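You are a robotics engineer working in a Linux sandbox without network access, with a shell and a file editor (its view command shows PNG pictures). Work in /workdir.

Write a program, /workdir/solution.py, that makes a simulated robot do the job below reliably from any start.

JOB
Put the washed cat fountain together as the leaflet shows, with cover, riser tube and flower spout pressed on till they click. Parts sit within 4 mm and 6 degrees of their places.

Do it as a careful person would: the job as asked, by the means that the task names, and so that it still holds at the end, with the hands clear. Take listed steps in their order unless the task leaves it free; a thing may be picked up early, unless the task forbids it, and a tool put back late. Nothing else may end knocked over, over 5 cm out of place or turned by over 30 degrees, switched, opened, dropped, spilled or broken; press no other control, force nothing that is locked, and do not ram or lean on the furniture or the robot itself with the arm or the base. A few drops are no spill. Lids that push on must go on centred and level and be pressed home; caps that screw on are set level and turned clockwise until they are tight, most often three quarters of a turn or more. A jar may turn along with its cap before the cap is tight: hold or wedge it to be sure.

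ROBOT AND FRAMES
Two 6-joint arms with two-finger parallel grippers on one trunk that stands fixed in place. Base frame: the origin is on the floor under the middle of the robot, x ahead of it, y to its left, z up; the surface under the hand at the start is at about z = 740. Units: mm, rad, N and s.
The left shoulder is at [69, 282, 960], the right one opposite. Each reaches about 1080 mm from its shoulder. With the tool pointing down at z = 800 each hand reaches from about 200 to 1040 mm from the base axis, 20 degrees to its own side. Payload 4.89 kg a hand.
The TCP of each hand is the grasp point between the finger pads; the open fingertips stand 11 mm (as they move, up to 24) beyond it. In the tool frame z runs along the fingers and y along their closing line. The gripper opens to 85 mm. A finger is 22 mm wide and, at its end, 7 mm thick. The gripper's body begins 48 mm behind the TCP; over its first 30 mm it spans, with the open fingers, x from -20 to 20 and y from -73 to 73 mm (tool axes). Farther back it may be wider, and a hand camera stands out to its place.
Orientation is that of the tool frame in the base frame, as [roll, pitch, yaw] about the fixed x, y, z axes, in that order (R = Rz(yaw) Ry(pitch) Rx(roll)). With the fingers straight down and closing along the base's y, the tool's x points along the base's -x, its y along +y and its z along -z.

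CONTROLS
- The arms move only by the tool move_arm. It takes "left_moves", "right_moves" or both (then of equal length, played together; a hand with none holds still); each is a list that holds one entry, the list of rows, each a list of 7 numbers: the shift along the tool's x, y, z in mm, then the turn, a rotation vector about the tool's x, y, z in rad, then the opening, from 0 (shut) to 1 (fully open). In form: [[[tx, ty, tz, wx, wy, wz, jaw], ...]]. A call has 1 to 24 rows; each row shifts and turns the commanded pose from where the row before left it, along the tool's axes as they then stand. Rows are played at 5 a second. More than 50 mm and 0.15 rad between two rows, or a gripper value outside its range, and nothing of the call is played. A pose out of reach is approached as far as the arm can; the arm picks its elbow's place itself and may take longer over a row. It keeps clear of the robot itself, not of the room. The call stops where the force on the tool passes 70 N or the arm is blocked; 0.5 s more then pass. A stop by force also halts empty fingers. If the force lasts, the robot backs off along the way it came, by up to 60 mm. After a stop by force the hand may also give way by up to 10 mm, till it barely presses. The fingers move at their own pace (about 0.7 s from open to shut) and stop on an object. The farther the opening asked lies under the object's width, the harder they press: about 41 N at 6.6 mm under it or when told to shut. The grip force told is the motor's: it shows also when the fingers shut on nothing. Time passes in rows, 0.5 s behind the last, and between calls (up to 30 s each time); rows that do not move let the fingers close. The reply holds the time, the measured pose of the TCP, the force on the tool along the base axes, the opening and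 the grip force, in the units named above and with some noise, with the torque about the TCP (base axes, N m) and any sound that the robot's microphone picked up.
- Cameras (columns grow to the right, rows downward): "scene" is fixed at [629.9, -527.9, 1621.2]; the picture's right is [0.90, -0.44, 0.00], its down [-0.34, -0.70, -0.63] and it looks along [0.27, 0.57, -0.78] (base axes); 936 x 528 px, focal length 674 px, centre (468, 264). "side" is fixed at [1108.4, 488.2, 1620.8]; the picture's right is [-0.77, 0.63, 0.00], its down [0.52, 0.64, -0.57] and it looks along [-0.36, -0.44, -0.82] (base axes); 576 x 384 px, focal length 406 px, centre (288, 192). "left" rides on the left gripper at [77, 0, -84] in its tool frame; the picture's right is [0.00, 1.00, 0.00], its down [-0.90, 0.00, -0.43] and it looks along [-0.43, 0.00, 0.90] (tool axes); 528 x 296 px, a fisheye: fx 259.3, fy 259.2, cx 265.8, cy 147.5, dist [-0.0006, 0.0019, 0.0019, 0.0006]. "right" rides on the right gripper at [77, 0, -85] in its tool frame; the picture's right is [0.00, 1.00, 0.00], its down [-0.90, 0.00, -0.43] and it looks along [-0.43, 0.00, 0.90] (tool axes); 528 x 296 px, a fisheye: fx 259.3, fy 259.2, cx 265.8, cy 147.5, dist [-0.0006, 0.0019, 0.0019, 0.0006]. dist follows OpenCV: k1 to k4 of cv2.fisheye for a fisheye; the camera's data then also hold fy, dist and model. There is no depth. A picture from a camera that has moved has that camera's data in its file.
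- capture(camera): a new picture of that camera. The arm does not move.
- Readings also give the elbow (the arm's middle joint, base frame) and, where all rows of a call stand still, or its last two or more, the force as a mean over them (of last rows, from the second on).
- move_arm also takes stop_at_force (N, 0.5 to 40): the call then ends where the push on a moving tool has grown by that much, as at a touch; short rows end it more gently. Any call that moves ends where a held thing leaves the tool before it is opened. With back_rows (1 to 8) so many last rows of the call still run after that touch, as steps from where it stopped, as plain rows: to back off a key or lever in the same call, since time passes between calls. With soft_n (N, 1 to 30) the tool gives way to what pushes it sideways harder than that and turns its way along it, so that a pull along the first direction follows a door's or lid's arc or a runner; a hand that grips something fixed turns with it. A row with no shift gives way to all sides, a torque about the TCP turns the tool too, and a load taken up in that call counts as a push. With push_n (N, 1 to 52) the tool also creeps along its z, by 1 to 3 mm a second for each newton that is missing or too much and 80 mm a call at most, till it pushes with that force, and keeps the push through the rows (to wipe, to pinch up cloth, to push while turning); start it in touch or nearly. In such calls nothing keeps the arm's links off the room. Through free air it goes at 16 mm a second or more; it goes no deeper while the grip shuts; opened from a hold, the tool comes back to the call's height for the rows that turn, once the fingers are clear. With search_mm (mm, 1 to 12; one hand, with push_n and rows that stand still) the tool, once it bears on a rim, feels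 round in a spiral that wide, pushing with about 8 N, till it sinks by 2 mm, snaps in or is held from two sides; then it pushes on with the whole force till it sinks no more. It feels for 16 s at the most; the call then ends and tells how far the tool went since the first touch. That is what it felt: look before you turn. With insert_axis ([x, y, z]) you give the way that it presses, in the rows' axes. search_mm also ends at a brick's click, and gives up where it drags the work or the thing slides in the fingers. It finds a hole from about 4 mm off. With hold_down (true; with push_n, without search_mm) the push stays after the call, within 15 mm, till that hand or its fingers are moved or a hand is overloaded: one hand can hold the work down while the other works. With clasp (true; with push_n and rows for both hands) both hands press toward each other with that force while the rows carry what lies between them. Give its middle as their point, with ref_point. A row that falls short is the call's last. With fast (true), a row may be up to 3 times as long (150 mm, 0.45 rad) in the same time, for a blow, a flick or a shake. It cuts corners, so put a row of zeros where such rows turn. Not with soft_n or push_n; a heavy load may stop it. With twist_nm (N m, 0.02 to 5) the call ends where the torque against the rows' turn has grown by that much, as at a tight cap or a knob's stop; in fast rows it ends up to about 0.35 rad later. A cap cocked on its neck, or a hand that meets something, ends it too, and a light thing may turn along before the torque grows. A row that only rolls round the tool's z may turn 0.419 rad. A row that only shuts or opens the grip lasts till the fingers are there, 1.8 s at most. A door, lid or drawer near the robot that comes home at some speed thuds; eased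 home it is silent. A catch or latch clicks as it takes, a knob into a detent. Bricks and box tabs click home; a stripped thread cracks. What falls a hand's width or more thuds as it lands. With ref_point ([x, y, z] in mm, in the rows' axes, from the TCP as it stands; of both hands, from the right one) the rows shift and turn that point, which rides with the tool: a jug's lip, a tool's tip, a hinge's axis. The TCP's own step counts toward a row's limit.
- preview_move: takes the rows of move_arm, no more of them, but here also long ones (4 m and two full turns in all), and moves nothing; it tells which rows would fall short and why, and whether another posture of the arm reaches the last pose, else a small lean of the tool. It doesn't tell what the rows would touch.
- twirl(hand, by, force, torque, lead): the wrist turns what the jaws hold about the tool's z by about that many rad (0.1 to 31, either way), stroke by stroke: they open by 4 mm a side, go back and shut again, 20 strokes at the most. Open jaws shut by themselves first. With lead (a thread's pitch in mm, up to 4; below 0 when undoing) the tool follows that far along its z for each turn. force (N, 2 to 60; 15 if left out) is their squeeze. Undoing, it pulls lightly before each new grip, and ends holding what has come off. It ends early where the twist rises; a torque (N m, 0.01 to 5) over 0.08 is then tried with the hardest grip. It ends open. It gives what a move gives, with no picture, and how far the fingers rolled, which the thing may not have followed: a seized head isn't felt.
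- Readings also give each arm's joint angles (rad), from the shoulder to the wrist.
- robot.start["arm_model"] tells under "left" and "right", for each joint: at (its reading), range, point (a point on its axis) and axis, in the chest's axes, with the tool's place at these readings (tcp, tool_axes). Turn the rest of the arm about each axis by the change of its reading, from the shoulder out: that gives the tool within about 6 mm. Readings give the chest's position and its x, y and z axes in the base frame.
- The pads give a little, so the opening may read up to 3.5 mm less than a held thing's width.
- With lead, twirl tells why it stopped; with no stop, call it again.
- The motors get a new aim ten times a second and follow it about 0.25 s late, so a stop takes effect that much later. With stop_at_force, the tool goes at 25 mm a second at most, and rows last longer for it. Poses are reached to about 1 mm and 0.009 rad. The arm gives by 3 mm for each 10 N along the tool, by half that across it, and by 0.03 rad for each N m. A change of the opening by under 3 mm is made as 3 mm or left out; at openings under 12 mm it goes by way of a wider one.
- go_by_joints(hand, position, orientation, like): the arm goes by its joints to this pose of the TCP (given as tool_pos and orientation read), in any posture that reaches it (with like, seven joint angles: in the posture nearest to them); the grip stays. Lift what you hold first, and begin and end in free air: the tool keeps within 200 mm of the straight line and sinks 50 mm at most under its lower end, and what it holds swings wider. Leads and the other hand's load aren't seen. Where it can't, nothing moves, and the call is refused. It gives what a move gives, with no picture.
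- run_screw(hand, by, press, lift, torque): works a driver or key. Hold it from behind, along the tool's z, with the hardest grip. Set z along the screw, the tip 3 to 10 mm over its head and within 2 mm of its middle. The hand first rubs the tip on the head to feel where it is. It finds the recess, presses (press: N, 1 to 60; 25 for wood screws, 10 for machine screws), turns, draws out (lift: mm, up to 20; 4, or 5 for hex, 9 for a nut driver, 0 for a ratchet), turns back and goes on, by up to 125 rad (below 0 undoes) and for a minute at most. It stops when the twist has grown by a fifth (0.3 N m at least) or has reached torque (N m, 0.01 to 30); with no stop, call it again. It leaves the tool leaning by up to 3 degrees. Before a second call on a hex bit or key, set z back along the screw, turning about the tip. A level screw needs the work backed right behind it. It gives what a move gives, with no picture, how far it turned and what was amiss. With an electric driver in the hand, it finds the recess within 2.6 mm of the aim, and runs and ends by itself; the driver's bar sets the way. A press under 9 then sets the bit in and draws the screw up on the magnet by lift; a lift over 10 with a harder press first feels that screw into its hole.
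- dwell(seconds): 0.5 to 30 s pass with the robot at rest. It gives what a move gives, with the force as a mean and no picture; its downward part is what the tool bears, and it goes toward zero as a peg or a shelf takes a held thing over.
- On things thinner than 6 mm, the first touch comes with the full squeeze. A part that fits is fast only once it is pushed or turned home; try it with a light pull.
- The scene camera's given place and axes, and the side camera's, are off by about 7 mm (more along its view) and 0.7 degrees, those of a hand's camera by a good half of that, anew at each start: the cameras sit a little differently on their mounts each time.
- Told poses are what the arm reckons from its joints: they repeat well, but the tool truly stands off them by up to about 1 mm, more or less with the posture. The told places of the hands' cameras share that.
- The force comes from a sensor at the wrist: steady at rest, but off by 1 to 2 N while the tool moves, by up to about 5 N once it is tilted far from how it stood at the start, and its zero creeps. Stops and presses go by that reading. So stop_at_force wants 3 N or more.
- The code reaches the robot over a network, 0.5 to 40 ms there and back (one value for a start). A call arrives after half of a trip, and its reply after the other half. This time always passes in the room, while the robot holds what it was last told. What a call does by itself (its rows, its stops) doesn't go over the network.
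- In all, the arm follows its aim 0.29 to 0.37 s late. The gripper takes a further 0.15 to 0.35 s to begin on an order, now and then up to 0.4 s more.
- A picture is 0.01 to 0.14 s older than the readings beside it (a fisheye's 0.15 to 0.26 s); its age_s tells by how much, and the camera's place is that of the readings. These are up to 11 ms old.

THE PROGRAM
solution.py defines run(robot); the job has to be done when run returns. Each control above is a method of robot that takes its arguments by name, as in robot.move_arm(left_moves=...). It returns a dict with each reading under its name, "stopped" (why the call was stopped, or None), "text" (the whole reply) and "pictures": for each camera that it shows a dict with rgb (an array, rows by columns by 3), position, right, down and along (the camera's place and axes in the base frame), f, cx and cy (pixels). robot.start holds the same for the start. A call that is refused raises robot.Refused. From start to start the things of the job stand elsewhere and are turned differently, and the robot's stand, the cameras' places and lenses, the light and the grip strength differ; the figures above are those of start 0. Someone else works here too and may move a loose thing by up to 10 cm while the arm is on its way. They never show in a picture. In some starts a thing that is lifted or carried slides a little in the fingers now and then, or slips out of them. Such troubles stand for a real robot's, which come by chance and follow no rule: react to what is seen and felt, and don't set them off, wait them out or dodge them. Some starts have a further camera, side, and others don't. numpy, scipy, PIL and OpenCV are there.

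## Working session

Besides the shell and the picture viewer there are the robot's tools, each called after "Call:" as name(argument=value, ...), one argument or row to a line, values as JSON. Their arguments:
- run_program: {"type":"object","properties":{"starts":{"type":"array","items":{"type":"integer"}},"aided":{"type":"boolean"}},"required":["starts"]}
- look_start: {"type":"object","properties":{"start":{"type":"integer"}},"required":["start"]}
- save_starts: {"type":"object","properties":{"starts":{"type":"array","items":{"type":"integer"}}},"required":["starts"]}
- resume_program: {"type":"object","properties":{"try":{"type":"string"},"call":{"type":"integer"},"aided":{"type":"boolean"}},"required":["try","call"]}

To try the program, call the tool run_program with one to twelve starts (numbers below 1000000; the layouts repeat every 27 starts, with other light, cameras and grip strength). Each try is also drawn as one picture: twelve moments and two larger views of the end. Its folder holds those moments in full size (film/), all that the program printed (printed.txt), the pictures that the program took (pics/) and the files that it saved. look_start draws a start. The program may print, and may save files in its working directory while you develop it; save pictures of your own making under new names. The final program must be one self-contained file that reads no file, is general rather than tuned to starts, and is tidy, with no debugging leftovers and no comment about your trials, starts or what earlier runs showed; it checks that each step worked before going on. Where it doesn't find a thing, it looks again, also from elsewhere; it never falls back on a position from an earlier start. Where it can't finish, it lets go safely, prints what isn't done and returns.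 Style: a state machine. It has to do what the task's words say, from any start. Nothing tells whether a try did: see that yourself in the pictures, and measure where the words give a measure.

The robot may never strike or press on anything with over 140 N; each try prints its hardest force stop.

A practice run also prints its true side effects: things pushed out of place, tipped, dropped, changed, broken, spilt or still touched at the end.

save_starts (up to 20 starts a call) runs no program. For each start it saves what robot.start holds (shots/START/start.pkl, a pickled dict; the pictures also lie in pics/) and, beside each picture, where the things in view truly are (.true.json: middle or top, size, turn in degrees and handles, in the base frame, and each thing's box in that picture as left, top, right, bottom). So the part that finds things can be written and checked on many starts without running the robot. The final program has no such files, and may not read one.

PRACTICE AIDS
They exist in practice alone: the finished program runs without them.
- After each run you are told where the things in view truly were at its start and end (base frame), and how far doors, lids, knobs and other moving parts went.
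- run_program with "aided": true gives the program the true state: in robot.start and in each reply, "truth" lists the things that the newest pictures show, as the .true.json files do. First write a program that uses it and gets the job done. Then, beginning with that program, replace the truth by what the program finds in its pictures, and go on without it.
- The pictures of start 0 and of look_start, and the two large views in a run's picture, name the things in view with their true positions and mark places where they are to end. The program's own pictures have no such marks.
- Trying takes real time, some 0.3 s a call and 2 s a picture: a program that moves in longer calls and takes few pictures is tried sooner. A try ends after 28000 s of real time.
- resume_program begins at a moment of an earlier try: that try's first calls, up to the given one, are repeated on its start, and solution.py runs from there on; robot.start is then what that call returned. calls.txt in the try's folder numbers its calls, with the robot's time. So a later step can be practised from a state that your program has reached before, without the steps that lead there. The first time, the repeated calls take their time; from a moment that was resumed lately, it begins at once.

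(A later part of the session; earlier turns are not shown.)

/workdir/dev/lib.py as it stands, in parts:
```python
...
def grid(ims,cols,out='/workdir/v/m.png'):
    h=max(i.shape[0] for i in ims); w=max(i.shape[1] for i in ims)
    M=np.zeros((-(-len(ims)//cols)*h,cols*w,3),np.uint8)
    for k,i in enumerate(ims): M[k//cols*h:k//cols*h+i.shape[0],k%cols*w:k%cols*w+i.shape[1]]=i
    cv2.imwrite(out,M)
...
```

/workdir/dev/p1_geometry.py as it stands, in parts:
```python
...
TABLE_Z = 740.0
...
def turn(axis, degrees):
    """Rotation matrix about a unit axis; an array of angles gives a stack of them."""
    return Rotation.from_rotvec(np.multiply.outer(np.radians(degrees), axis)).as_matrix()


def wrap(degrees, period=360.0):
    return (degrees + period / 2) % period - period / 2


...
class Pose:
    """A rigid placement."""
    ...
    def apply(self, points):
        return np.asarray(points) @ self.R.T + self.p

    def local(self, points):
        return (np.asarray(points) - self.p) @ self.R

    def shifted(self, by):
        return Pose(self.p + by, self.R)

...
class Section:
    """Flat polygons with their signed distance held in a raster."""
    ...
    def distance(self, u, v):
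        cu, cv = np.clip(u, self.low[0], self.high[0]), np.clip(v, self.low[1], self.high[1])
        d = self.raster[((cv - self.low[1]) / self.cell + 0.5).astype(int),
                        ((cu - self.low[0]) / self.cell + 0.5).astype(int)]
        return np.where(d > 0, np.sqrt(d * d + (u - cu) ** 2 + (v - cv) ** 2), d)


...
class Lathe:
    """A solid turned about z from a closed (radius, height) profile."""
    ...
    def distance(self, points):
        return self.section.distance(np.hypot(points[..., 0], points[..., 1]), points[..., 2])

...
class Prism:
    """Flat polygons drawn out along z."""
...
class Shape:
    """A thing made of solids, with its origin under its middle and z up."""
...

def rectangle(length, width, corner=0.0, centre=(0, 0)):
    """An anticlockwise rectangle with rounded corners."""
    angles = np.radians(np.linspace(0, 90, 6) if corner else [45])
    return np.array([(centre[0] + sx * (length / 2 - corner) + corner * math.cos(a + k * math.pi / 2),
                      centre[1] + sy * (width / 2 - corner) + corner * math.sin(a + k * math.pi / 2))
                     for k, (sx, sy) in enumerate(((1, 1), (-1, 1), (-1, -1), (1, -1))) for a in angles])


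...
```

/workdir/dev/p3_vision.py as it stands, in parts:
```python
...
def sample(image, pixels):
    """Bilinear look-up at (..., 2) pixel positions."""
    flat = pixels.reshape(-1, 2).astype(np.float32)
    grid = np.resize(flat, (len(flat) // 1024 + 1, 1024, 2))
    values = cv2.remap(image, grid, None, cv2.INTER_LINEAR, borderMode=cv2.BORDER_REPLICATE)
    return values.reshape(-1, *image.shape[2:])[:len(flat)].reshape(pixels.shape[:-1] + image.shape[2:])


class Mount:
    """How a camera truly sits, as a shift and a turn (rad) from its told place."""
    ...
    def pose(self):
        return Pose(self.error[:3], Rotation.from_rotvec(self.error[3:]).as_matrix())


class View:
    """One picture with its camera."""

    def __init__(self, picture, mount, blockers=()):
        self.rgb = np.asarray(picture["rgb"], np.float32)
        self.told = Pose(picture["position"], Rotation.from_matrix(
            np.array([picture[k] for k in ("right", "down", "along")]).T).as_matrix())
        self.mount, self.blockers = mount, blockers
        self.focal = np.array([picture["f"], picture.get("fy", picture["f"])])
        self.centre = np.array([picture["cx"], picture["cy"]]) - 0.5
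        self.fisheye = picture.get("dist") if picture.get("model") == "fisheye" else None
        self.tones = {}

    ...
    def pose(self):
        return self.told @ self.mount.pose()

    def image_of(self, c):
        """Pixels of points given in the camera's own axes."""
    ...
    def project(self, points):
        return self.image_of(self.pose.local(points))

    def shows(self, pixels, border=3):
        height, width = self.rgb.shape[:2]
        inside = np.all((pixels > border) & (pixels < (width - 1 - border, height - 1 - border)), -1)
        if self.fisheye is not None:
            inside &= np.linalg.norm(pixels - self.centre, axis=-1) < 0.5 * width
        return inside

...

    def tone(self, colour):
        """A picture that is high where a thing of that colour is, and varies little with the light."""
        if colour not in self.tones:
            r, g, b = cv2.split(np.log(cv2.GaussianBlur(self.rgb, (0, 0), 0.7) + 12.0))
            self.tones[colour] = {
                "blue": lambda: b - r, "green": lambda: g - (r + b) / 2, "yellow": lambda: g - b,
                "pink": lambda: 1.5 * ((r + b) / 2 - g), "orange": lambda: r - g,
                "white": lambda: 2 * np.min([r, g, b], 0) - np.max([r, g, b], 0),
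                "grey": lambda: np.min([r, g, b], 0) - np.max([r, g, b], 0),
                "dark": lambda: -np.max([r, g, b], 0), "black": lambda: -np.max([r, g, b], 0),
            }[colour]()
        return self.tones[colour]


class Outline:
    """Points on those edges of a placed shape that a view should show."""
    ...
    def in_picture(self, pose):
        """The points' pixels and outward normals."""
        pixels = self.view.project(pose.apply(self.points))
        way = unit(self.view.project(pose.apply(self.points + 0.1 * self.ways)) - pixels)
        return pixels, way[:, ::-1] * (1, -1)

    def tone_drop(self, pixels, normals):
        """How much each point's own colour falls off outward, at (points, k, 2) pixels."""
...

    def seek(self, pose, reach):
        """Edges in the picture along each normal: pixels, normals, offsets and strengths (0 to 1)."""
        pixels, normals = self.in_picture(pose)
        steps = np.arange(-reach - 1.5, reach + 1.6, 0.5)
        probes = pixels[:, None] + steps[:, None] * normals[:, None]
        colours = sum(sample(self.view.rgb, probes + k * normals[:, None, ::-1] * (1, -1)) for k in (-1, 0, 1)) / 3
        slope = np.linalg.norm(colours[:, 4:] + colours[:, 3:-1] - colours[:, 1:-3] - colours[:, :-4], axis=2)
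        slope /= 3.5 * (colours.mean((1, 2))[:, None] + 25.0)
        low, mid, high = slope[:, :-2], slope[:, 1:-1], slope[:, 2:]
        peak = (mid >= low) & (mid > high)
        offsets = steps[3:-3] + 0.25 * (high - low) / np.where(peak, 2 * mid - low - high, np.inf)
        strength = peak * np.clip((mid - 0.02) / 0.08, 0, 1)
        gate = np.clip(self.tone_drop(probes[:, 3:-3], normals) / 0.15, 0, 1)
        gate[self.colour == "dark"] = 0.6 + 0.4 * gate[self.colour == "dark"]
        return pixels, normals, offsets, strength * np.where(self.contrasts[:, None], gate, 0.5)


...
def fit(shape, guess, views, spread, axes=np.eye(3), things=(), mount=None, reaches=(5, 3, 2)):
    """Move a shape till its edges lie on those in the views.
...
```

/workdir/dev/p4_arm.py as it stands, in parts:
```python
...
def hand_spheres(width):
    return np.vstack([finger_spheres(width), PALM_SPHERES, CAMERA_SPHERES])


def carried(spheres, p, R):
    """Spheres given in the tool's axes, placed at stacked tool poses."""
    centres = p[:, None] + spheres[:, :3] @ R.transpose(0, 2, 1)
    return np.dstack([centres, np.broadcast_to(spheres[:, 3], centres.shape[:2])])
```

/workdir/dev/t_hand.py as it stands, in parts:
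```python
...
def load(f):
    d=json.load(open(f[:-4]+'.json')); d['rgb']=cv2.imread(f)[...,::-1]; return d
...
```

Call:
run_program(
  starts=[24,25,26],
  aided=true,
)

```text
start 24: the program ran to its end; ended at 10 s after 12 calls; force stops 0; side effects: none; picture: runs/011_start24/film.png
truly, at the start (base frame, mm): fountain basin middle [790.0, 61.0, 779.0], turned -84.0 degrees; fountain pump middle [804.0, -75.0, 764.0], turned 47.0 degrees; pump impeller middle [736.0, 366.0, 765.0], turned -111.0 degrees; drinking dish middle [844.0, -233.0, 767.0], turned -114.0 degrees; carbon filter ring middle [883.0, 238.0, 758.0], turned 63.0 degrees; impeller cover middle [939.0, 126.0, 762.0], turned -101.0 degrees; riser tube middle [689.0, 207.0, 758.0], turned 43.0 degrees; flower spout middle [847.0, 356.0, 763.0], turned -68.0 degrees; drying board middle [829.0, 27.0, 749.0], turned -86.0 degrees
truly, at the end (base frame, mm): fountain basin middle [790.0, 61.0, 779.0], turned -84.0 degrees; fountain pump middle [804.0, -75.0, 764.0], turned 47.0 degrees; pump impeller middle [736.0, 366.0, 765.0], turned -111.0 degrees; drinking dish middle [844.0, -233.0, 767.0], turned -114.0 degrees; carbon filter ring middle [883.0, 238.0, 758.0], turned 63.0 degrees; impeller cover middle [939.0, 126.0, 762.0], turned -101.0 degrees; riser tube middle [689.0, 207.0, 758.0], turned 43.0 degrees; flower spout middle [847.0, 356.0, 763.0], turned -68.0 degrees; drying board middle [829.0, 27.0, 749.0], turned -86.0 degrees; cat fountain leaflet middle [1117.0, 37.0, 873.0], turned -87.0 degrees

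start 25: the program ran to its end; ended at 9 s after 12 calls; force stops 0; side effects: none; picture: runs/011_start25/film.png
truly, at the start (base frame, mm): fountain basin middle [889.0, 73.0, 779.0], turned 123.0 degrees; fountain pump middle [795.0, 231.0, 764.0], turned 91.0 degrees; pump impeller middle [818.0, 367.0, 765.0], turned -175.0 degrees; drinking dish middle [852.0, -152.0, 767.0], turned -90.0 degrees; carbon filter ring middle [1031.0, 249.0, 758.0], turned -51.0 degrees; impeller cover middle [911.0, 281.0, 762.0], turned -24.0 degrees; riser tube middle [931.0, 328.0, 758.0], turned -46.0 degrees; flower spout middle [906.0, 412.0, 763.0], turned 179.0 degrees
truly, at the end (base frame, mm): fountain basin middle [889.0, 73.0, 779.0], turned 123.0 degrees; fountain pump middle [795.0, 231.0, 764.0], turned 91.0 degrees; pump impeller middle [818.0, 367.0, 765.0], turned -175.0 degrees; drinking dish middle [852.0, -152.0, 767.0], turned -90.0 degrees; carbon filter ring middle [1031.0, 249.0, 758.0], turned -51.0 degrees; impeller cover middle [911.0, 281.0, 762.0], turned -24.0 degrees; riser tube middle [931.0, 328.0, 758.0], turned -46.0 degrees; flower spout middle [906.0, 412.0, 763.0], turned 179.0 degrees; drying board middle [930.0, 81.0, 749.0], turned -88.0 degrees

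start 26: the program ran to its end; ended at 10 s after 12 calls; force stops 0; side effects: none; picture: runs/011_start26/film.png
truly, at the start (base frame, mm): fountain basin middle [779.0, 77.0, 779.0], turned -87.0 degrees; fountain pump middle [711.0, 209.0, 764.0], turned 20.0 degrees; pump impeller middle [662.0, 390.0, 765.0], turned -168.0 degrees; drinking dish middle [867.0, -161.0, 767.0], turned 107.0 degrees; carbon filter ring middle [958.0, 213.0, 758.0], turned 10.0 degrees; impeller cover middle [964.0, 121.0, 762.0], turned -131.0 degrees; riser tube middle [828.0, 339.0, 758.0], turned 100.0 degrees; flower spout middle [853.0, 400.0, 763.0], turned 63.0 degrees; drying board middle [844.0, 81.0, 749.0], turned -87.0 degrees
truly, at the end (base frame, mm): fountain basin middle [779.0, 77.0, 779.0], turned -87.0 degrees; fountain pump middle [711.0, 209.0, 764.0], turned 20.0 degrees; pump impeller middle [662.0, 390.0, 765.0], turned -168.0 degrees; drinking dish middle [867.0, -161.0, 767.0], turned 107.0 degrees; carbon filter ring middle [958.0, 213.0, 758.0], turned 10.0 degrees; impeller cover middle [964.0, 121.0, 762.0], turned -131.0 degrees; riser tube middle [828.0, 339.0, 758.0], turned 100.0 degrees; flower spout middle [853.0, 400.0, 763.0], turned 63.0 degrees; drying board middle [844.0, 81.0, 749.0], turned -87.0 degrees; cat fountain leaflet middle [1138.0, 86.0, 873.0], turned -85.0 degrees
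```

```bash
cd /workdir; mkdir -p data; for d in runs/009_start* runs/010_start* runs/011_start*; do n=${d##*start}; cp $d/survey.pkl data/survey$n.pkl; done; ls data | wc -l
cat > dev/t_sv.py <<'E'
exec(open('/workdir/dev/lib.py').read())
ims=[]
for s in map(int,sys.argv[1:]):
    st,log,T=pickle.load(open(f'/workdir/data/survey{s}.pkl','rb'))
    for c,p,o in log:
        if c in('left','right'): ims.append(np.asarray(p['rgb'])[...,::-1])
grid(ims,3)
E
python dev/t_sv.py 22 26
```

```text
27
```

View /workdir/v/m.png

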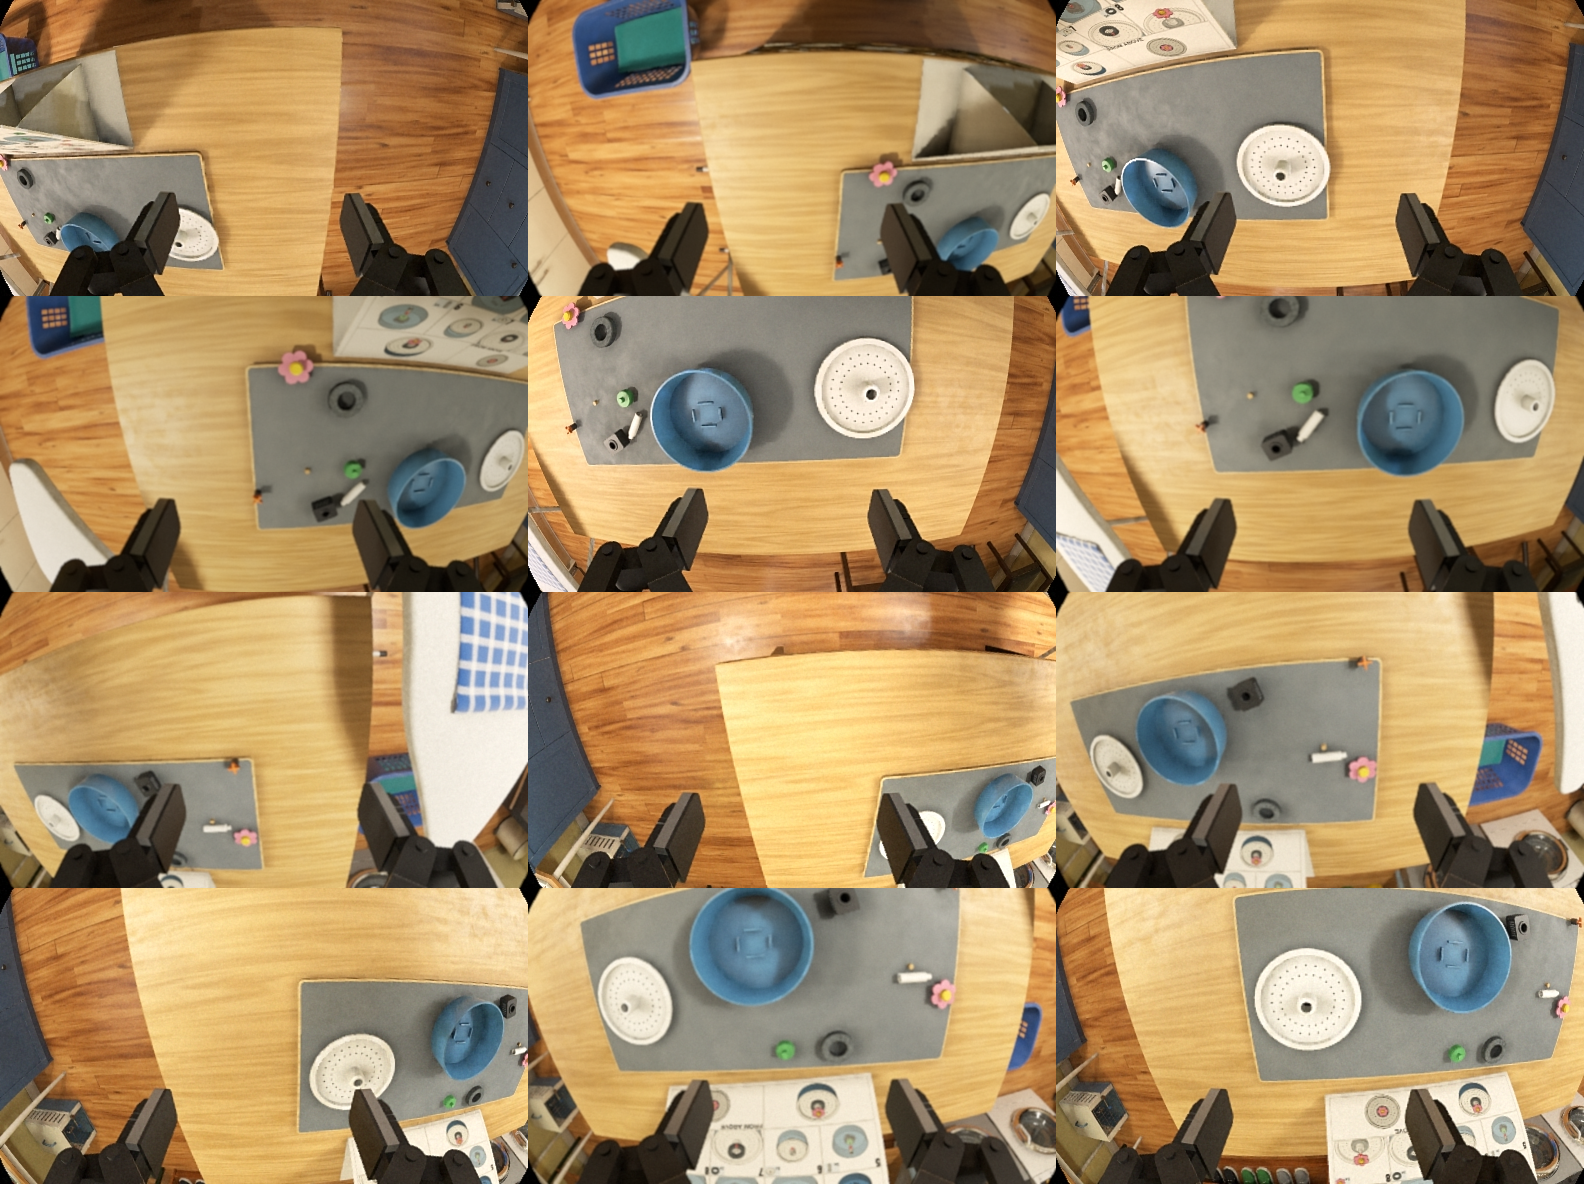

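```bash
cd /workdir; cat >> dev/p2_shapes.py <<'E'
BOARD = Shape(Prism("grey", [rectangle(690, 330)], 0, 9.6, cell=1.0))
PEG = Shape(Lathe("orange", [(0, 0), (4.2, 0), (4.2, 9.5), (0, 9.5)]))
LEAFLET = Shape(Prism("white", [rectangle(420, 297)], 0, 3, cell=1.0))
E
cat > dev/t_lf.py <<'E'
exec(open('/workdir/dev/lib.py').read())
ims=[]
for s in map(int,sys.argv[1:]):
    st,log,T=pickle.load(open(f'/workdir/data/survey{s}.pkl','rb'))
    t=T['cat fountain leaflet']; b=T['drying board']
    if s==int(sys.argv[1]): print(t,b)
    key=[k for k in t if 'turn' in k][0]
    Rz=turn(Z,t[key]); 
    P=Pose(np.array(t['middle'])+Rz@[0,-96.5+67.5,0],Rz@turn(X,63))
    B=Pose([*b['middle'][:2],740],turn(Z,b[key]))
    for c,p,o in log:
        if c in('left','right') and o['left_tool_pos'][0]>800 or c=='scene':
            v=View(p,Mount())
            im=np.asarray(p['rgb'])[...,::-1].copy()
            for sh,po in ((LEAFLET,P),(BOARD,B)):
                ol=Outline(sh,po,v)
                if len(ol.points):
                    for q in ol.in_picture(po)[0]: cv2.circle(im,tuple(int(round(x*8)) for x in q),8,(0,0,255),-1,cv2.LINE_AA,3)
            ims.append(cv2.resize(im,(528,296),interpolation=cv2.INTER_AREA))
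grid(ims,3)
E
python dev/t_lf.py 1 22 26
```

```text
{'name': 'cat fountain leaflet', 'centre': [1136.0, 4.0, 873.0], 'size': [420.0, 193.0, 265.0], 'yaw': -88.0, 'tilt': 0, 'foot_top_z': [740.0, 1005.0]} {'name': 'drying board', 'centre': [859.0, -4.0, 749.0], 'size': [700.0, 340.0, 19.0], 'yaw': -88.0, 'tilt': 0, 'foot_top_z': [740.0, 759.0]}Traceback (most recent call last):
  File "/workdir/dev/t_lf.py", line 7, in <module>
    key=[k for k in t if 'turn' in k][0]
        ~~~~~~~~~~~~~~~~~~~~~~~~~~~~~^^^
IndexError: list index out of range
```

View /workdir/v/m.png

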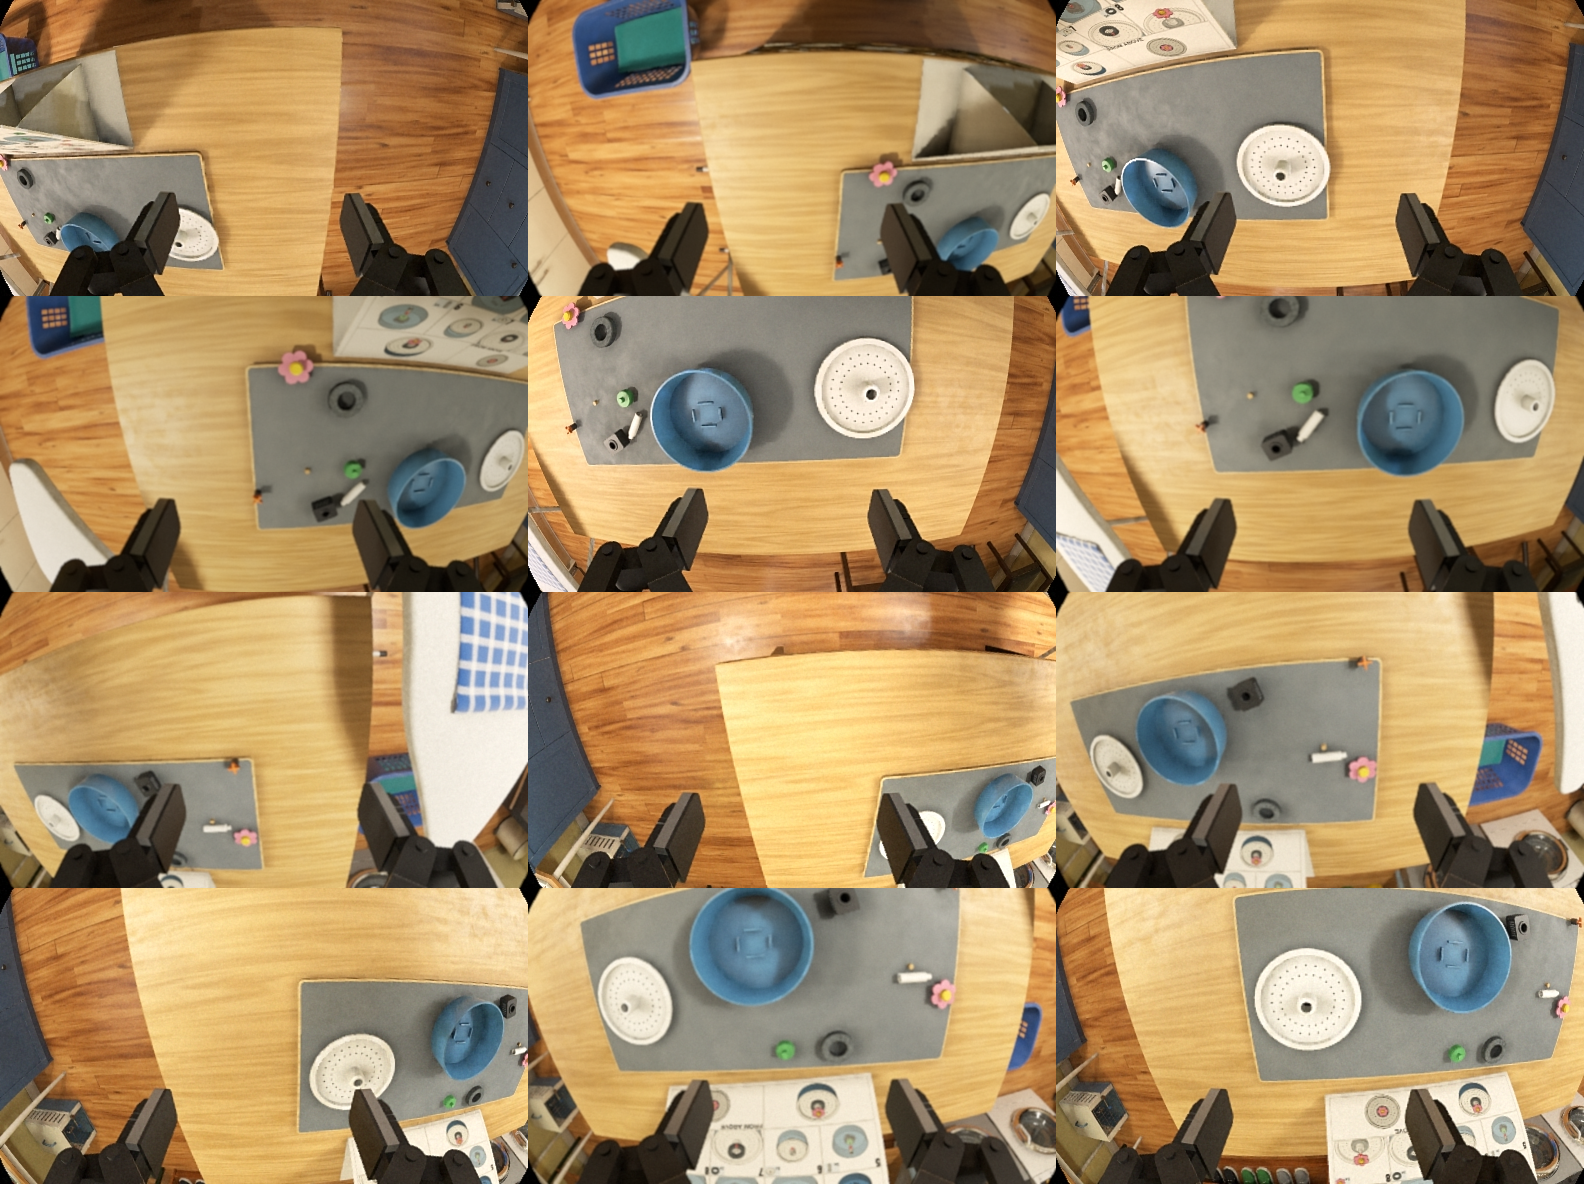

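```bash
cd /workdir; sed -i "s/key=\[k for k in t if 'turn' in k\]\[0\]/key='yaw'/; s/\['middle'\]/['centre']/g" dev/t_lf.py; sed -i "2i if os.path.exists('/workdir/v/m.png'): os.remove('/workdir/v/m.png')" dev/lib.py; python dev/t_lf.py 1 22 26
```

```text
{'name': 'cat fountain leaflet', 'centre': [1136.0, 4.0, 873.0], 'size': [420.0, 193.0, 265.0], 'yaw': -88.0, 'tilt': 0, 'foot_top_z': [740.0, 1005.0]} {'name': 'drying board', 'centre': [859.0, -4.0, 749.0], 'size': [700.0, 340.0, 19.0], 'yaw': -88.0, 'tilt': 0, 'foot_top_z': [740.0, 759.0]}
```

View /workdir/v/m.png

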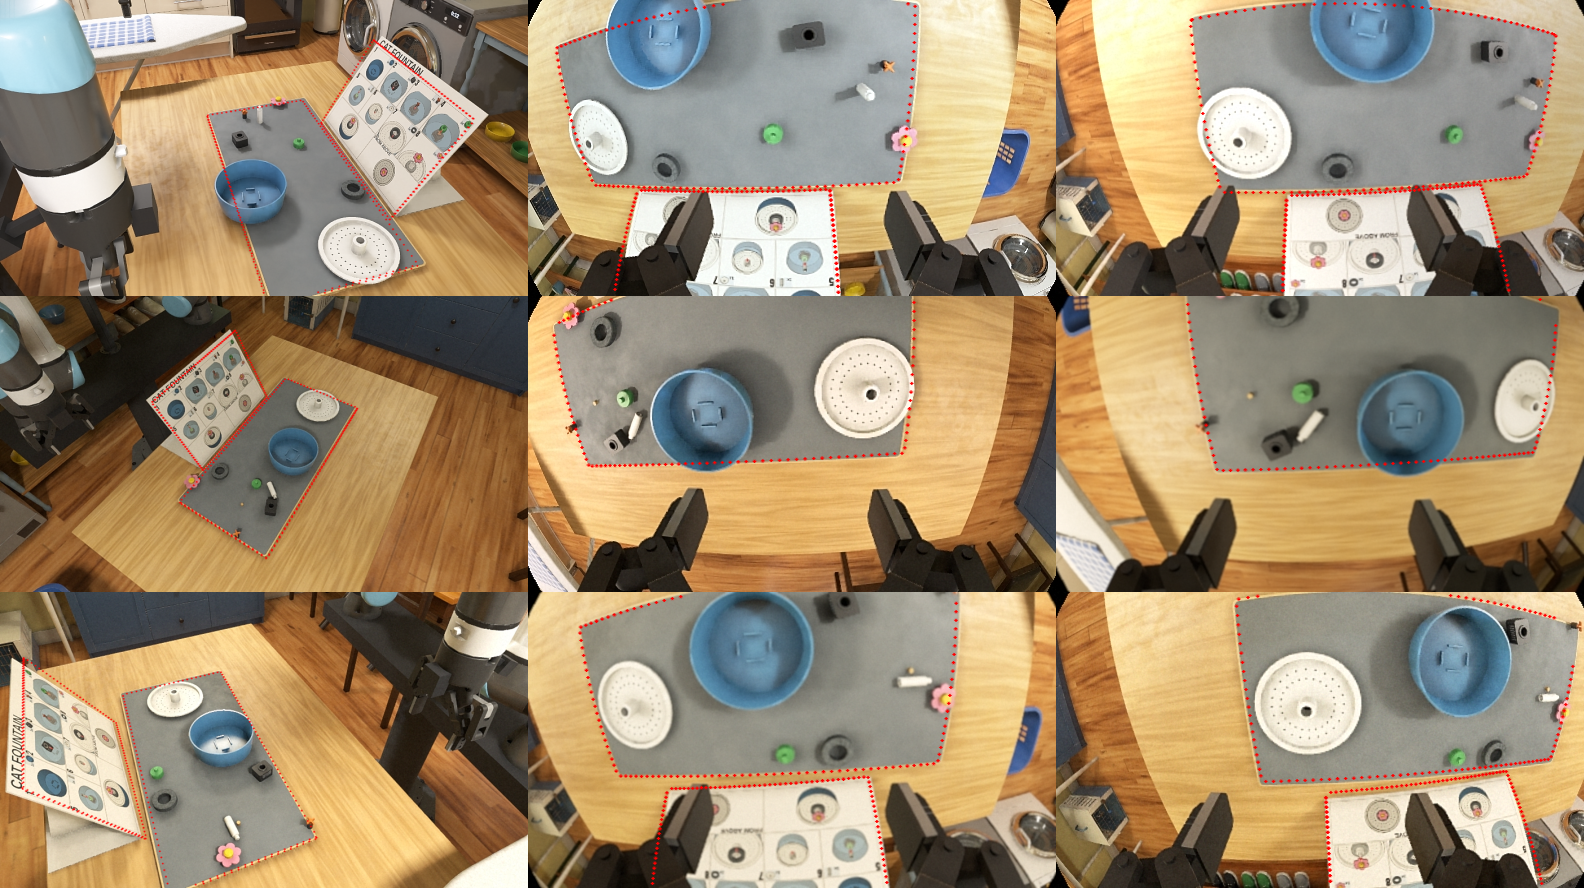

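```bash
cd /workdir; cat > dev/t_lf2.py <<'E'
exec(open('/workdir/dev/lib.py').read())
# leaflet lean: score of scene/side views after aligning those cameras on known things
res={}
for s in range(0,27,2):
    st,log,T=pickle.load(open(f'/workdir/data/survey{s}.pkl','rb'))
    t=T['cat fountain leaflet']; Rz=turn(Z,t['yaw'])
    vs=[View(p,Mount(),carried(hand_spheres(85),np.array([o[c+'_tool_pos']]),Rotation.from_euler('xyz',o[c+'_orientation']).as_matrix()[None])[0]) if c in('left','right') else View(p,Mount()) for c,p,o in log]
    row=[]
    for lean in (52,55,58,61,64):
        L=265/math.sin(math.radians(lean)); sh=Shape(Prism("white",[rectangle(420,L)],0,1,cell=1.0))
        P=Pose(np.array(t['centre'])+Rz@[0,-96.5+132.5/math.tan(math.radians(lean)),0],Rz@turn(X,lean))
        m=fit(sh,P,vs,[5,5,2,0.01,0.01,1],axes=Rz,reaches=(6,4,3)); row.append(m.score)
    print(s,np.array(row))
E
python dev/t_lf2.py
```

```text
0 [0.66 0.67 0.72 0.72 0.67]
2 [0.46 0.51 0.48 0.58 0.52]
4 [0.5  0.53 0.62 0.6  0.52]
6 [0.51 0.47 0.48 0.59 0.51]
8 [0.5  0.49 0.53 0.48 0.48]
10 [0.61 0.63 0.63 0.62 0.63]
12 [0.47 0.39 0.45 0.44 0.57]
14 [0.34 0.4  0.44 0.51 0.39]
16 [0.45 0.47 0.54 0.63 0.63]
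18 [0.33 0.4  0.4  0.4  0.46]
20 [0.58 0.56 0.54 0.53 0.65]
22 [0.43 0.47 0.53 0.42 0.41]
24 [0.64 0.59 0.71 0.6  0.69]
26 [0.34 0.39 0.46 0.43 0.44]
```

```bash
cd /workdir; sed -i 's/rectangle(420, 297)\], 0, 3/rectangle(420, 306)], 0, 1/' dev/p2_shapes.py
cat > dev/p3_vision_b.py <<'E'


def search(shape, guesses, views, shifts, things=()):
    """Try each guessed pose at each shift; gives (score, pose) per guess, best first."""
    results = []
    for guess in guesses:
        scores, weights = np.zeros(len(shifts)), 1e-6
        for view in views:
            outline = Outline(shape, guess, view, things)
            if outline.contrasts.sum() < 6:
                continue
            pixels, normals = outline.in_picture(guess)
            some = np.linspace(0, len(pixels) - 1, min(len(pixels), 12)).astype(int)
            points = guess.apply(outline.points)
            nearest = np.linalg.norm(points[:, None] - points[some], axis=2).argmin(1)
            moves = view.project(points[some, None] + shifts) - pixels[some, None]
            strength = outline.strength(pixels[:, None] + moves[nearest], normals)
            weight = len(pixels) / outline.total
            scores += weight * strength.mean(0)
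            weights += weight
        results.append((scores.max() / weights, guess.shifted(shifts[scores.argmax()])))
    return sorted(results, key=lambda result: -result[0])


def square_of_shifts(reach, step, first=X, second=Y):
    steps = np.arange(-round(reach / step), round(reach / step) + 1) * step
    return (steps[:, None, None] * first + steps[:, None] * second).reshape(-1, 3)


class Chart:
    """The table top as seen from above, merged from several views."""

    def __init__(self, views, low, high, cell):
        self.views, self.cell = views, cell
        self.xy = np.stack(np.meshgrid(*(np.arange(a, b, cell) for a, b in zip(low, high)), indexing="ij"), -1)

    def tone(self, colour, z):
        """A colour's tone over the level z, and where that level is seen at all."""
        points = np.dstack([self.xy, np.full(self.xy.shape[:2], z)])
        total, weights = 0.0, 1e-9
        for view in self.views:
            c = view.pose.local(points)
            pixels = view.image_of(c)
            weight = view.shows(pixels) * sample(view.unblocked(), pixels) * (300.0 ** 2 / np.sum(c * c, -1)) ** 3
            total, weights = total + weight * sample(view.tone(colour), pixels), weights + weight
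        seen = weights > 1e-4
        tone = total / weights
        return np.where(seen, tone, np.median(tone[seen]) if seen.any() else 0.0).astype(np.float32), seen

    def spots(self, colour, z, size, count, taken):
        """The places where a patch of about that size stands out most in a colour."""
        span = int(1.4 * size / self.cell) | 1
        tone = cv2.morphologyEx(self.tone(colour, z)[0], cv2.MORPH_TOPHAT,
                                cv2.getStructuringElement(cv2.MORPH_ELLIPSE, (span, span)))
        tone[taken] = 0
        tone = cv2.GaussianBlur(tone, (0, 0), 0.25 * size / self.cell)
        for _ in range(count):
            best = np.unravel_index(tone.argmax(), tone.shape)
            yield self.xy[best]
            tone[np.linalg.norm(self.xy - self.xy[best], axis=-1) < 0.6 * size] = -1

    def panel(self, shape, lean):
        """Where a large flat shape, leaning by so much with its lower edge on the table, shows best."""
        colour, corner = shape.solids[0].colour, shape.hull.max(0)
        rest = resting(shape, turn(X, lean), (0, 0), TABLE_Z)
        edge = Section([rectangle(*2 * corner[:2])], cell=2.0)
        flat = square_of_shifts(corner[0] + 40, 12.0)
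        depth = edge.distance(flat[:, 0], flat[:, 1])
        probes = rest.apply(flat + corner[2] * Z)
        sign = np.where(depth < 0, 1.0, -1.0) * (np.abs(depth) < 36) * (probes[:, 2] > TABLE_Z - 20)
        sign /= np.where(sign > 0, np.sum(sign > 0), np.sum(sign < 0))
        levels = np.clip(np.round((probes[:, 2] - TABLE_Z - 10) / 40), 0, None)
        tones = {k: self.tone(colour, TABLE_Z + 10 + 40 * k)[0] for k in np.unique(levels[sign != 0])}
        half = int(np.abs(probes[:, :2]).max() * 1.42 / self.cell) + 1
        best = (-np.inf, None)
        for yaw in range(0, 360 if lean else 180, 3):
            cells = np.rint(probes @ turn(Z, yaw).T / self.cell).astype(int) + half
            response = 0.0
            for k, tone in tones.items():
                kernel = np.zeros((2 * half + 1,) * 2, np.float32)
                np.add.at(kernel, (cells[:, 0], cells[:, 1]), sign * (levels == k))
                response = response + cv2.filter2D(tone, -1, kernel, borderType=cv2.BORDER_REPLICATE)
            if response.max() > best[0]:
                xy = self.xy[np.unravel_index(response.argmax(), response.shape)]
                best = (response.max(), Pose((*xy, 0), turn(Z, yaw)) @ rest)
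        return best[1]
E
python - <<'E'
import re
p='/workdir/dev/p3_vision.py'; s=open(p).read()
s=s.replace('''    def tone(self, colour):
        """A picture that is high''','''    def unblocked(self):
        """A picture that is 0 where the robot's own hand is in the way, else 1."""
        mask = np.ones(self.rgb.shape[:2], np.float32)
        for c, radius in zip(self.pose.local(self.blockers[:, :3]), self.blockers[:, 3]):
            if c[2] > radius:
                cv2.circle(mask, self.image_of(c).astype(int), int(self.focal[0] * radius / np.linalg.norm(c)) + 5, 0, -1)
        return mask

    def tone(self, colour):
        """A picture that is high''')
s=s.replace('blockers=()):','blockers=np.zeros((0, 4))):')
s=s.replace('''    def seek(self, pose, reach):''','''    def rate(self, slope, pixels, normals):
        """How well (0 to 1) edges of a given slope at (points, k, 2) pixels suit the points."""
        gate = np.clip(self.tone_drop(pixels, normals) / 0.15, 0, 1)
        gate[self.colour == "dark"] = 0.6 + 0.4 * gate[self.colour == "dark"]
        return np.clip((slope - 0.02) / 0.08, 0, 1) * np.where(self.contrasts[:, None], gate, 0.5)

    def strength(self, pixels, normals):
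        """How well the picture's slopes at (points, k, 2) pixels suit the points."""
        inner, outer = (sample(self.view.soft, pixels + side * normals[:, None]) for side in (-1, 1))
        slope = np.linalg.norm(outer - inner, axis=2) / ((inner + outer).mean(2) + 50.0)
        return self.rate(slope, pixels, normals)

    def seek(self, pose, reach):''')
s=s.replace('''        strength = peak * np.clip((mid - 0.02) / 0.08, 0, 1)
        gate = np.clip(self.tone_drop(probes[:, 3:-3], normals) / 0.15, 0, 1)
        gate[self.colour == "dark"] = 0.6 + 0.4 * gate[self.colour == "dark"]
        return pixels, normals, offsets, strength * np.where(self.contrasts[:, None], gate, 0.5)
''','''        return pixels, normals, offsets, peak * self.rate(mid, probes[:, 3:-3], normals)
''')
s=s.replace('''        self.told = Pose(''','''        self.soft = cv2.GaussianBlur(self.rgb, (0, 0), 0.7)
        self.told = Pose(''')
s=s.replace("np.log(cv2.GaussianBlur(self.rgb, (0, 0), 0.7) + 12.0)","np.log(self.soft + 12.0)")
open(p,'w').write(s)
p='/workdir/dev/p1_geometry.py'; s=open(p).read()
s=s.replace('''def rectangle(''','''def resting(shape, R, xy, floor):
    """The pose of a shape, turned by R, that touches a floor with its middle over xy."""
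    middle = R @ shape.middle
    return Pose((xy[0] - middle[0], xy[1] - middle[1], floor - (shape.hull @ R[2]).min()), R)


def rectangle(''')
open(p,'w').write(s)
E
cat >> dev/lib.py <<'E'
def load_survey(s,fixed=False):
    st,log,T=pickle.load(open(f'/workdir/data/survey{s}.pkl','rb'))
    M={c:Mount() for c in ('left','right','scene','side')}
    vs=[View(p,M[c],carried(hand_spheres(85),np.array([o[c+'_tool_pos']]),Rotation.from_euler('xyz',o[c+'_orientation']).as_matrix()[None])[0]) if c in('left','right') else View(p,M[c]) for c,p,o in log if fixed or c in('left','right')]
    return vs,T,M
E
cat > dev/t_panel.py <<'E'
exec(open('/workdir/dev/lib.py').read())
for s in range(27):
    vs,T,M=load_survey(s); t0=time.time()
    ch=Chart(vs,(330,-700),(1400,700),10)
    B=ch.panel(BOARD,0); L=ch.panel(LEAFLET,60); t1=time.time()-t0
    b=T['drying board']; t=T['cat fountain leaflet']; Rz=turn(Z,t['yaw']); P=np.array(t['centre'])+Rz@[0,-96.5+76.5,0]
    mb=fit(BOARD,B,vs,[15,15,0.1,0.01,0.01,3],reaches=(12,6,3)); ml=fit(LEAFLET,L,vs,[20,20,0.1,0.01,0.01,4],reaches=(12,6,3))
    f=lambda p,c,y,per: '%5.0f %5.0f %5.1f'%(*(p.p[:2]-c[:2]),wrap(p.yaw-y,per))
    print(s,'B',f(B,b['centre'],b['yaw'],180),'|',f(mb.pose,b['centre'],b['yaw'],180),'%.2f'%mb.score,' L',f(L,P,t['yaw'],360),'|',f(ml.pose,P,t['yaw'],360),'%.2f'%ml.score,'t %.1f %.1f'%(t1,time.time()-t0))
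E
python dev/t_panel.py
```

```text
0 B    -1    -1   1.0 |    -2     3  -0.2 0.75  L    -4     6   1.0 |     1     5   0.9 0.79 t 3.0 3.4
1 B    -9     4  -2.0 |    -4     5  -0.4 0.60  L   -16     7 178.0 |   -28    -1 -179.0 0.16 t 3.0 3.4
2 B    -5    -4   2.0 |    -2    -4  -0.0 0.61  L   -52    -4 -178.0 |   -62    -6 -178.7 0.23 t 3.0 3.4
3 B    -9   -14  -1.0 |    -1   -10   0.1 0.67  L   -23    -4 177.0 |   -23    -6 -179.7 0.18 t 3.0 3.4
4 B    -2    -1   0.0 |    -3    -0  -0.2 0.63  L    -6     1   0.0 |     2    -4  -0.8 0.65 t 3.0 3.1
5 B    -4    -4  -1.0 |    -3     0   0.1 0.64  L   -12     0 179.0 |   -16    -4 -174.2 0.25 t 1.9 2.1
6 B    -1    -2   1.0 |    -1    -1   0.5 0.65  L     2     5 175.0 |    -9     3 171.5 0.26 t 1.9 2.1
7 B    -8    -2  -2.0 |     1    -5   0.1 0.58  L   -16    -3 178.0 |   -23    -6 -179.1 0.14 t 1.9 2.1
8 B    -9     5  -1.0 |    -1     1  -0.1 0.60  L   -27    -1 179.0 |   -24     1 179.4 0.14 t 1.9 2.1
9 B    -7    -2   0.0 |    -4    -2  -0.1 0.89  L  -104    -6 177.0 |  -107    -3 178.0 0.22 t 1.9 2.1
10 B    -2     1   0.0 |     1    10   0.5 0.57  L    -6    13  -1.0 |     5     8  -0.5 0.80 t 1.8 2.0
11 B    -9    -2  -1.0 |    -4    -2  -0.0 0.51  L   -36    -9 176.0 |   -31    -2 176.4 0.16 t 1.8 2.0
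12 B     0    -5   0.0 |     9    -3   0.2 0.46  L   -48    -1 -177.0 |   -48    -2 -176.7 0.23 t 1.9 2.1
13 B    -5    -2  -1.0 |     1    -4   0.1 0.75  L   -42     6 -178.0 |   -43    -4 -179.6 0.22 t 1.9 2.1
14 B    -7     2   1.0 |     4    -2  -0.3 0.50  L   -45     2 -179.0 |   -34    -1 178.9 0.17 t 2.0 2.2
15 B    -8     1  -1.0 |    -6    -1  -0.1 0.62  L   -45    -7 176.0 |   -41    -3 177.5 0.18 t 1.8 2.0
16 B     3    -3  -1.0 |     1    -2  -0.5 0.67  L   -30     6 -176.0 |   -29    -1 -178.0 0.22 t 1.9 2.1
17 B    -7    -4   1.0 |    -5    -6   0.9 0.54  L   -47    -5 175.0 |   -37    -5 178.5 0.21 t 2.0 2.2
18 B     6    -7  -1.0 |     5    -4   0.2 0.61  L   -61    -7 173.0 |   -55    -0 170.7 0.14 t 1.8 2.0
19 B     4     0  -1.0 |     2    -4  -0.3 0.65  L   -24     0 -178.0 |   -27    -1 -176.6 0.27 t 1.8 2.0
20 B    -2    -1  -1.0 |    -1     2   0.1 0.51  L   -39   -11 -178.0 |   -38    -5 -179.5 0.16 t 1.9 2.1
21 B     1    -3   1.0 |     4    -5  -0.7 0.56  L   -37   -14 175.0 |   -27    -8 178.2 0.24 t 1.9 2.1
22 B     9    -4  -0.0 |     2    -2  -0.6 0.59  L    87   268 -93.0 |   101   275 -91.8 0.08 t 1.8 2.0
23 B    -5     3   1.0 |    -2     1   0.2 0.95  L   -98   -24 174.0 |   -94   -15 -177.2 0.21 t 1.8 2.0
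24 B     1     3  -1.0 |     1     0   0.3 0.68  L   -37    -6 177.0 |   -37     2 180.0 0.19 t 1.8 2.0Traceback (most recent call last):
  File "/workdir/dev/t_panel.py", line 6, in <module>
    b=T['drying board']; t=T['cat fountain leaflet']; Rz=turn(Z,t['yaw']); P=np.array(t['centre'])+Rz@[0,-96.5+76.5,0]
                           ~^^^^^^^^^^^^^^^^^^^^^^^^
KeyError: 'cat fountain leaflet'
```

```bash
cd /workdir; python - <<'E'
p='/workdir/dev/p3_vision_b.py'; s=open(p).read()
a=s.index('            pixels, normals = outline.in_picture(guess)'); b=s.index('        results.append')
s=s[:a]+'''            pixels = view.project(guess.apply(outline.points)[:, None] + shifts)
            weight = len(pixels) / outline.total
            scores += weight * np.mean(outline.strength(pixels, outline.in_picture(guess)[1]) * view.shows(pixels), 0)
            weights += weight
'''+s[b:]
a=s.index('    def panel(')
s=s[:a]+'''    def panel(self, shape, floor):
        """The pose at which a large flat rectangle on the floor shows best."""
        corner = shape.hull.max(0)
        tone = self.tone(shape.solids[0].colour, floor + corner[2])[0]
        offsets = square_of_shifts(1.2 * shape.radius, self.cell)
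        best = (-np.inf, None)
        for yaw in range(0, 180, 2):
            outside = np.max(np.abs(offsets @ turn(Z, yaw))[:, :2] - corner[:2], 1)
            kernel = (-np.sign(outside) * (np.abs(outside) < 40)).reshape(math.isqrt(len(offsets)), -1)
            response = cv2.filter2D(tone - tone.mean(), -1, kernel, borderType=cv2.BORDER_REPLICATE)
            if response.max() > best[0]:
                xy = self.xy[np.unravel_index(response.argmax(), response.shape)]
                best = (response.max(), Pose((*xy, floor), turn(Z, yaw)))
        return best[1]
'''
s=s.replace('''def square_of_shifts(reach, step, first=X, second=Y):
    steps = np.arange(-round(reach / step), round(reach / step) + 1) * step
    return (steps[:, None, None] * first + steps[:, None] * second).reshape(-1, 3)
''','''def square_of_shifts(reach, step, first=X, second=Y):
    steps = np.arange(-round(reach / step), round(reach / step) + 1) * step
    return (steps[:, None, None] * first + steps[:, None] * second).reshape(-1, 3)
''')
open(p,'w').write(s)
E
cat > dev/t_panel.py <<'E'
exec(open('/workdir/dev/lib.py').read())
for s in range(27):
    vs,T,M=load_survey(s); t0=time.time()
    ch=Chart(vs,(330,-700),(1400,700),10)
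    B=ch.panel(BOARD,740); t1=time.time()-t0
    mb=fit(BOARD,B,vs,[15,15,0.1,0.01,0.01,3],reaches=(12,6,3)); 
    gs=[mb.pose@Pose(R=turn(Z,side+d))@resting(LEAFLET,turn(X,60),(0,262),0) for side in (0,180) for d in (-1.2,0,1.2)]
    r=search(LEAFLET,gs,vs,square_of_shifts(150,4,mb.pose.R[:,0],mb.pose.R[:,1])[np.abs(square_of_shifts(150,4)[:,1])<30])
    L=r[0][1]; other=[sc for sc,p in r if abs(wrap(p.yaw-L.yaw))>90][0]
    ml=fit(LEAFLET,L,vs,[20,20,0.1,0.01,0.01,4],reaches=(6,3))
    b=T['drying board']; t=T.get('cat fountain leaflet',b); Rz=turn(Z,t['yaw']); P=np.array(t['centre'])+Rz@[0,-96.5+76.5,0]
    f=lambda p,c,y,per: '%5.0f %5.0f %5.1f'%(*(p.p[:2]-c[:2]),wrap(p.yaw-y,per))
    print(s,'B',f(mb.pose,b['centre'],b['yaw'],180),' L %.2f %.2f'%(r[0][0],other),'|',f(ml.pose,P,t['yaw'],360),'%.2f'%ml.score,'t %.1f %.1f'%(t1,time.time()-t0))
E
python dev/t_panel.py
```

```text
0 B    -2     3  -0.2  L 0.84 0.24 |     1     5   0.9 0.79 t 0.4 2.1
1 B    -4     5  -0.3  L 0.79 0.24 |    -0     3  -0.4 0.72 t 0.4 2.1
2 B    -2    -4  -0.0  L 0.64 0.30 |     3    -2   0.8 0.58 t 0.4 2.1
3 B    -1   -10   0.1  L 0.63 0.25 |     3    -8   0.2 0.52 t 0.4 2.1
4 B    -3    -0  -0.2  L 0.73 0.21 |     2    -4  -0.8 0.66 t 0.4 2.1
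5 B    -3     0   0.2  L 0.72 0.35 |     3    -1   0.2 0.61 t 0.4 2.1
6 B    -1    -1   0.5  L 0.72 0.22 |     5     1   0.6 0.46 t 0.4 2.1
7 B     1    -5   0.1  L 0.57 0.31 |     8    -5   0.3 0.47 t 0.4 2.1
8 B    -1     1  -0.1  L 0.58 0.39 |     5     0  -0.3 0.55 t 0.4 2.1
9 B    -4    -2  -0.2  L 0.92 0.25 |     2    -1  -0.5 0.83 t 0.4 2.1
10 B     1    10   0.5  L 0.70 0.22 |     5     8  -0.5 0.80 t 0.4 2.0
11 B    -4    -2  -0.0  L 0.71 0.30 |     3     2  -0.0 0.56 t 0.4 2.0
12 B     9    -3   0.2  L 0.65 0.26 |    15    -4   0.3 0.43 t 0.4 2.0
13 B     1    -4   0.1  L 0.72 0.33 |     6    -5   0.3 0.48 t 0.4 2.1
14 B     4    -2  -0.3  L 0.66 0.29 |     7    -2  -1.3 0.52 t 0.4 2.1
15 B    -6    -1  -0.1  L 0.62 0.34 |    -4    -1  -0.2 0.44 t 0.4 2.0
16 B     1    -2  -0.5  L 0.67 0.20 |     4   -11  -0.6 0.58 t 0.4 2.0
17 B    -5    -6   0.9  L 0.66 0.23 |    -4    -6  -0.2 0.40 t 0.4 2.1
18 B     5    -4   0.2  L 0.67 0.31 |     9    -1   0.2 0.42 t 0.4 2.1
19 B     2    -4  -0.3  L 0.85 0.26 |     5    -6  -0.2 0.83 t 0.4 2.1
20 B    -1     2   0.1  L 0.64 0.19 |     5     9   0.3 0.55 t 0.4 2.1
21 B     4    -5  -0.7  L 0.66 0.26 |    10    -2   0.1 0.48 t 0.4 2.0
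22 B     2    -2  -0.6  L 0.70 0.15 |     6    34  -0.6 0.49 t 0.4 2.2
23 B    -2     1   0.2  L 0.82 0.26 |     2     1   0.3 0.91 t 0.4 2.2
24 B     1     0   0.3  L 0.68 0.24 |     6     2  -0.3 0.49 t 0.4 2.1
25 B    -3    -2  -0.1  L 0.65 0.16 |   285    -7   2.4 0.53 t 0.4 2.1
26 B    -1     5   0.3  L 0.57 0.25 |     1    -1   0.7 0.57 t 0.4 2.1
```

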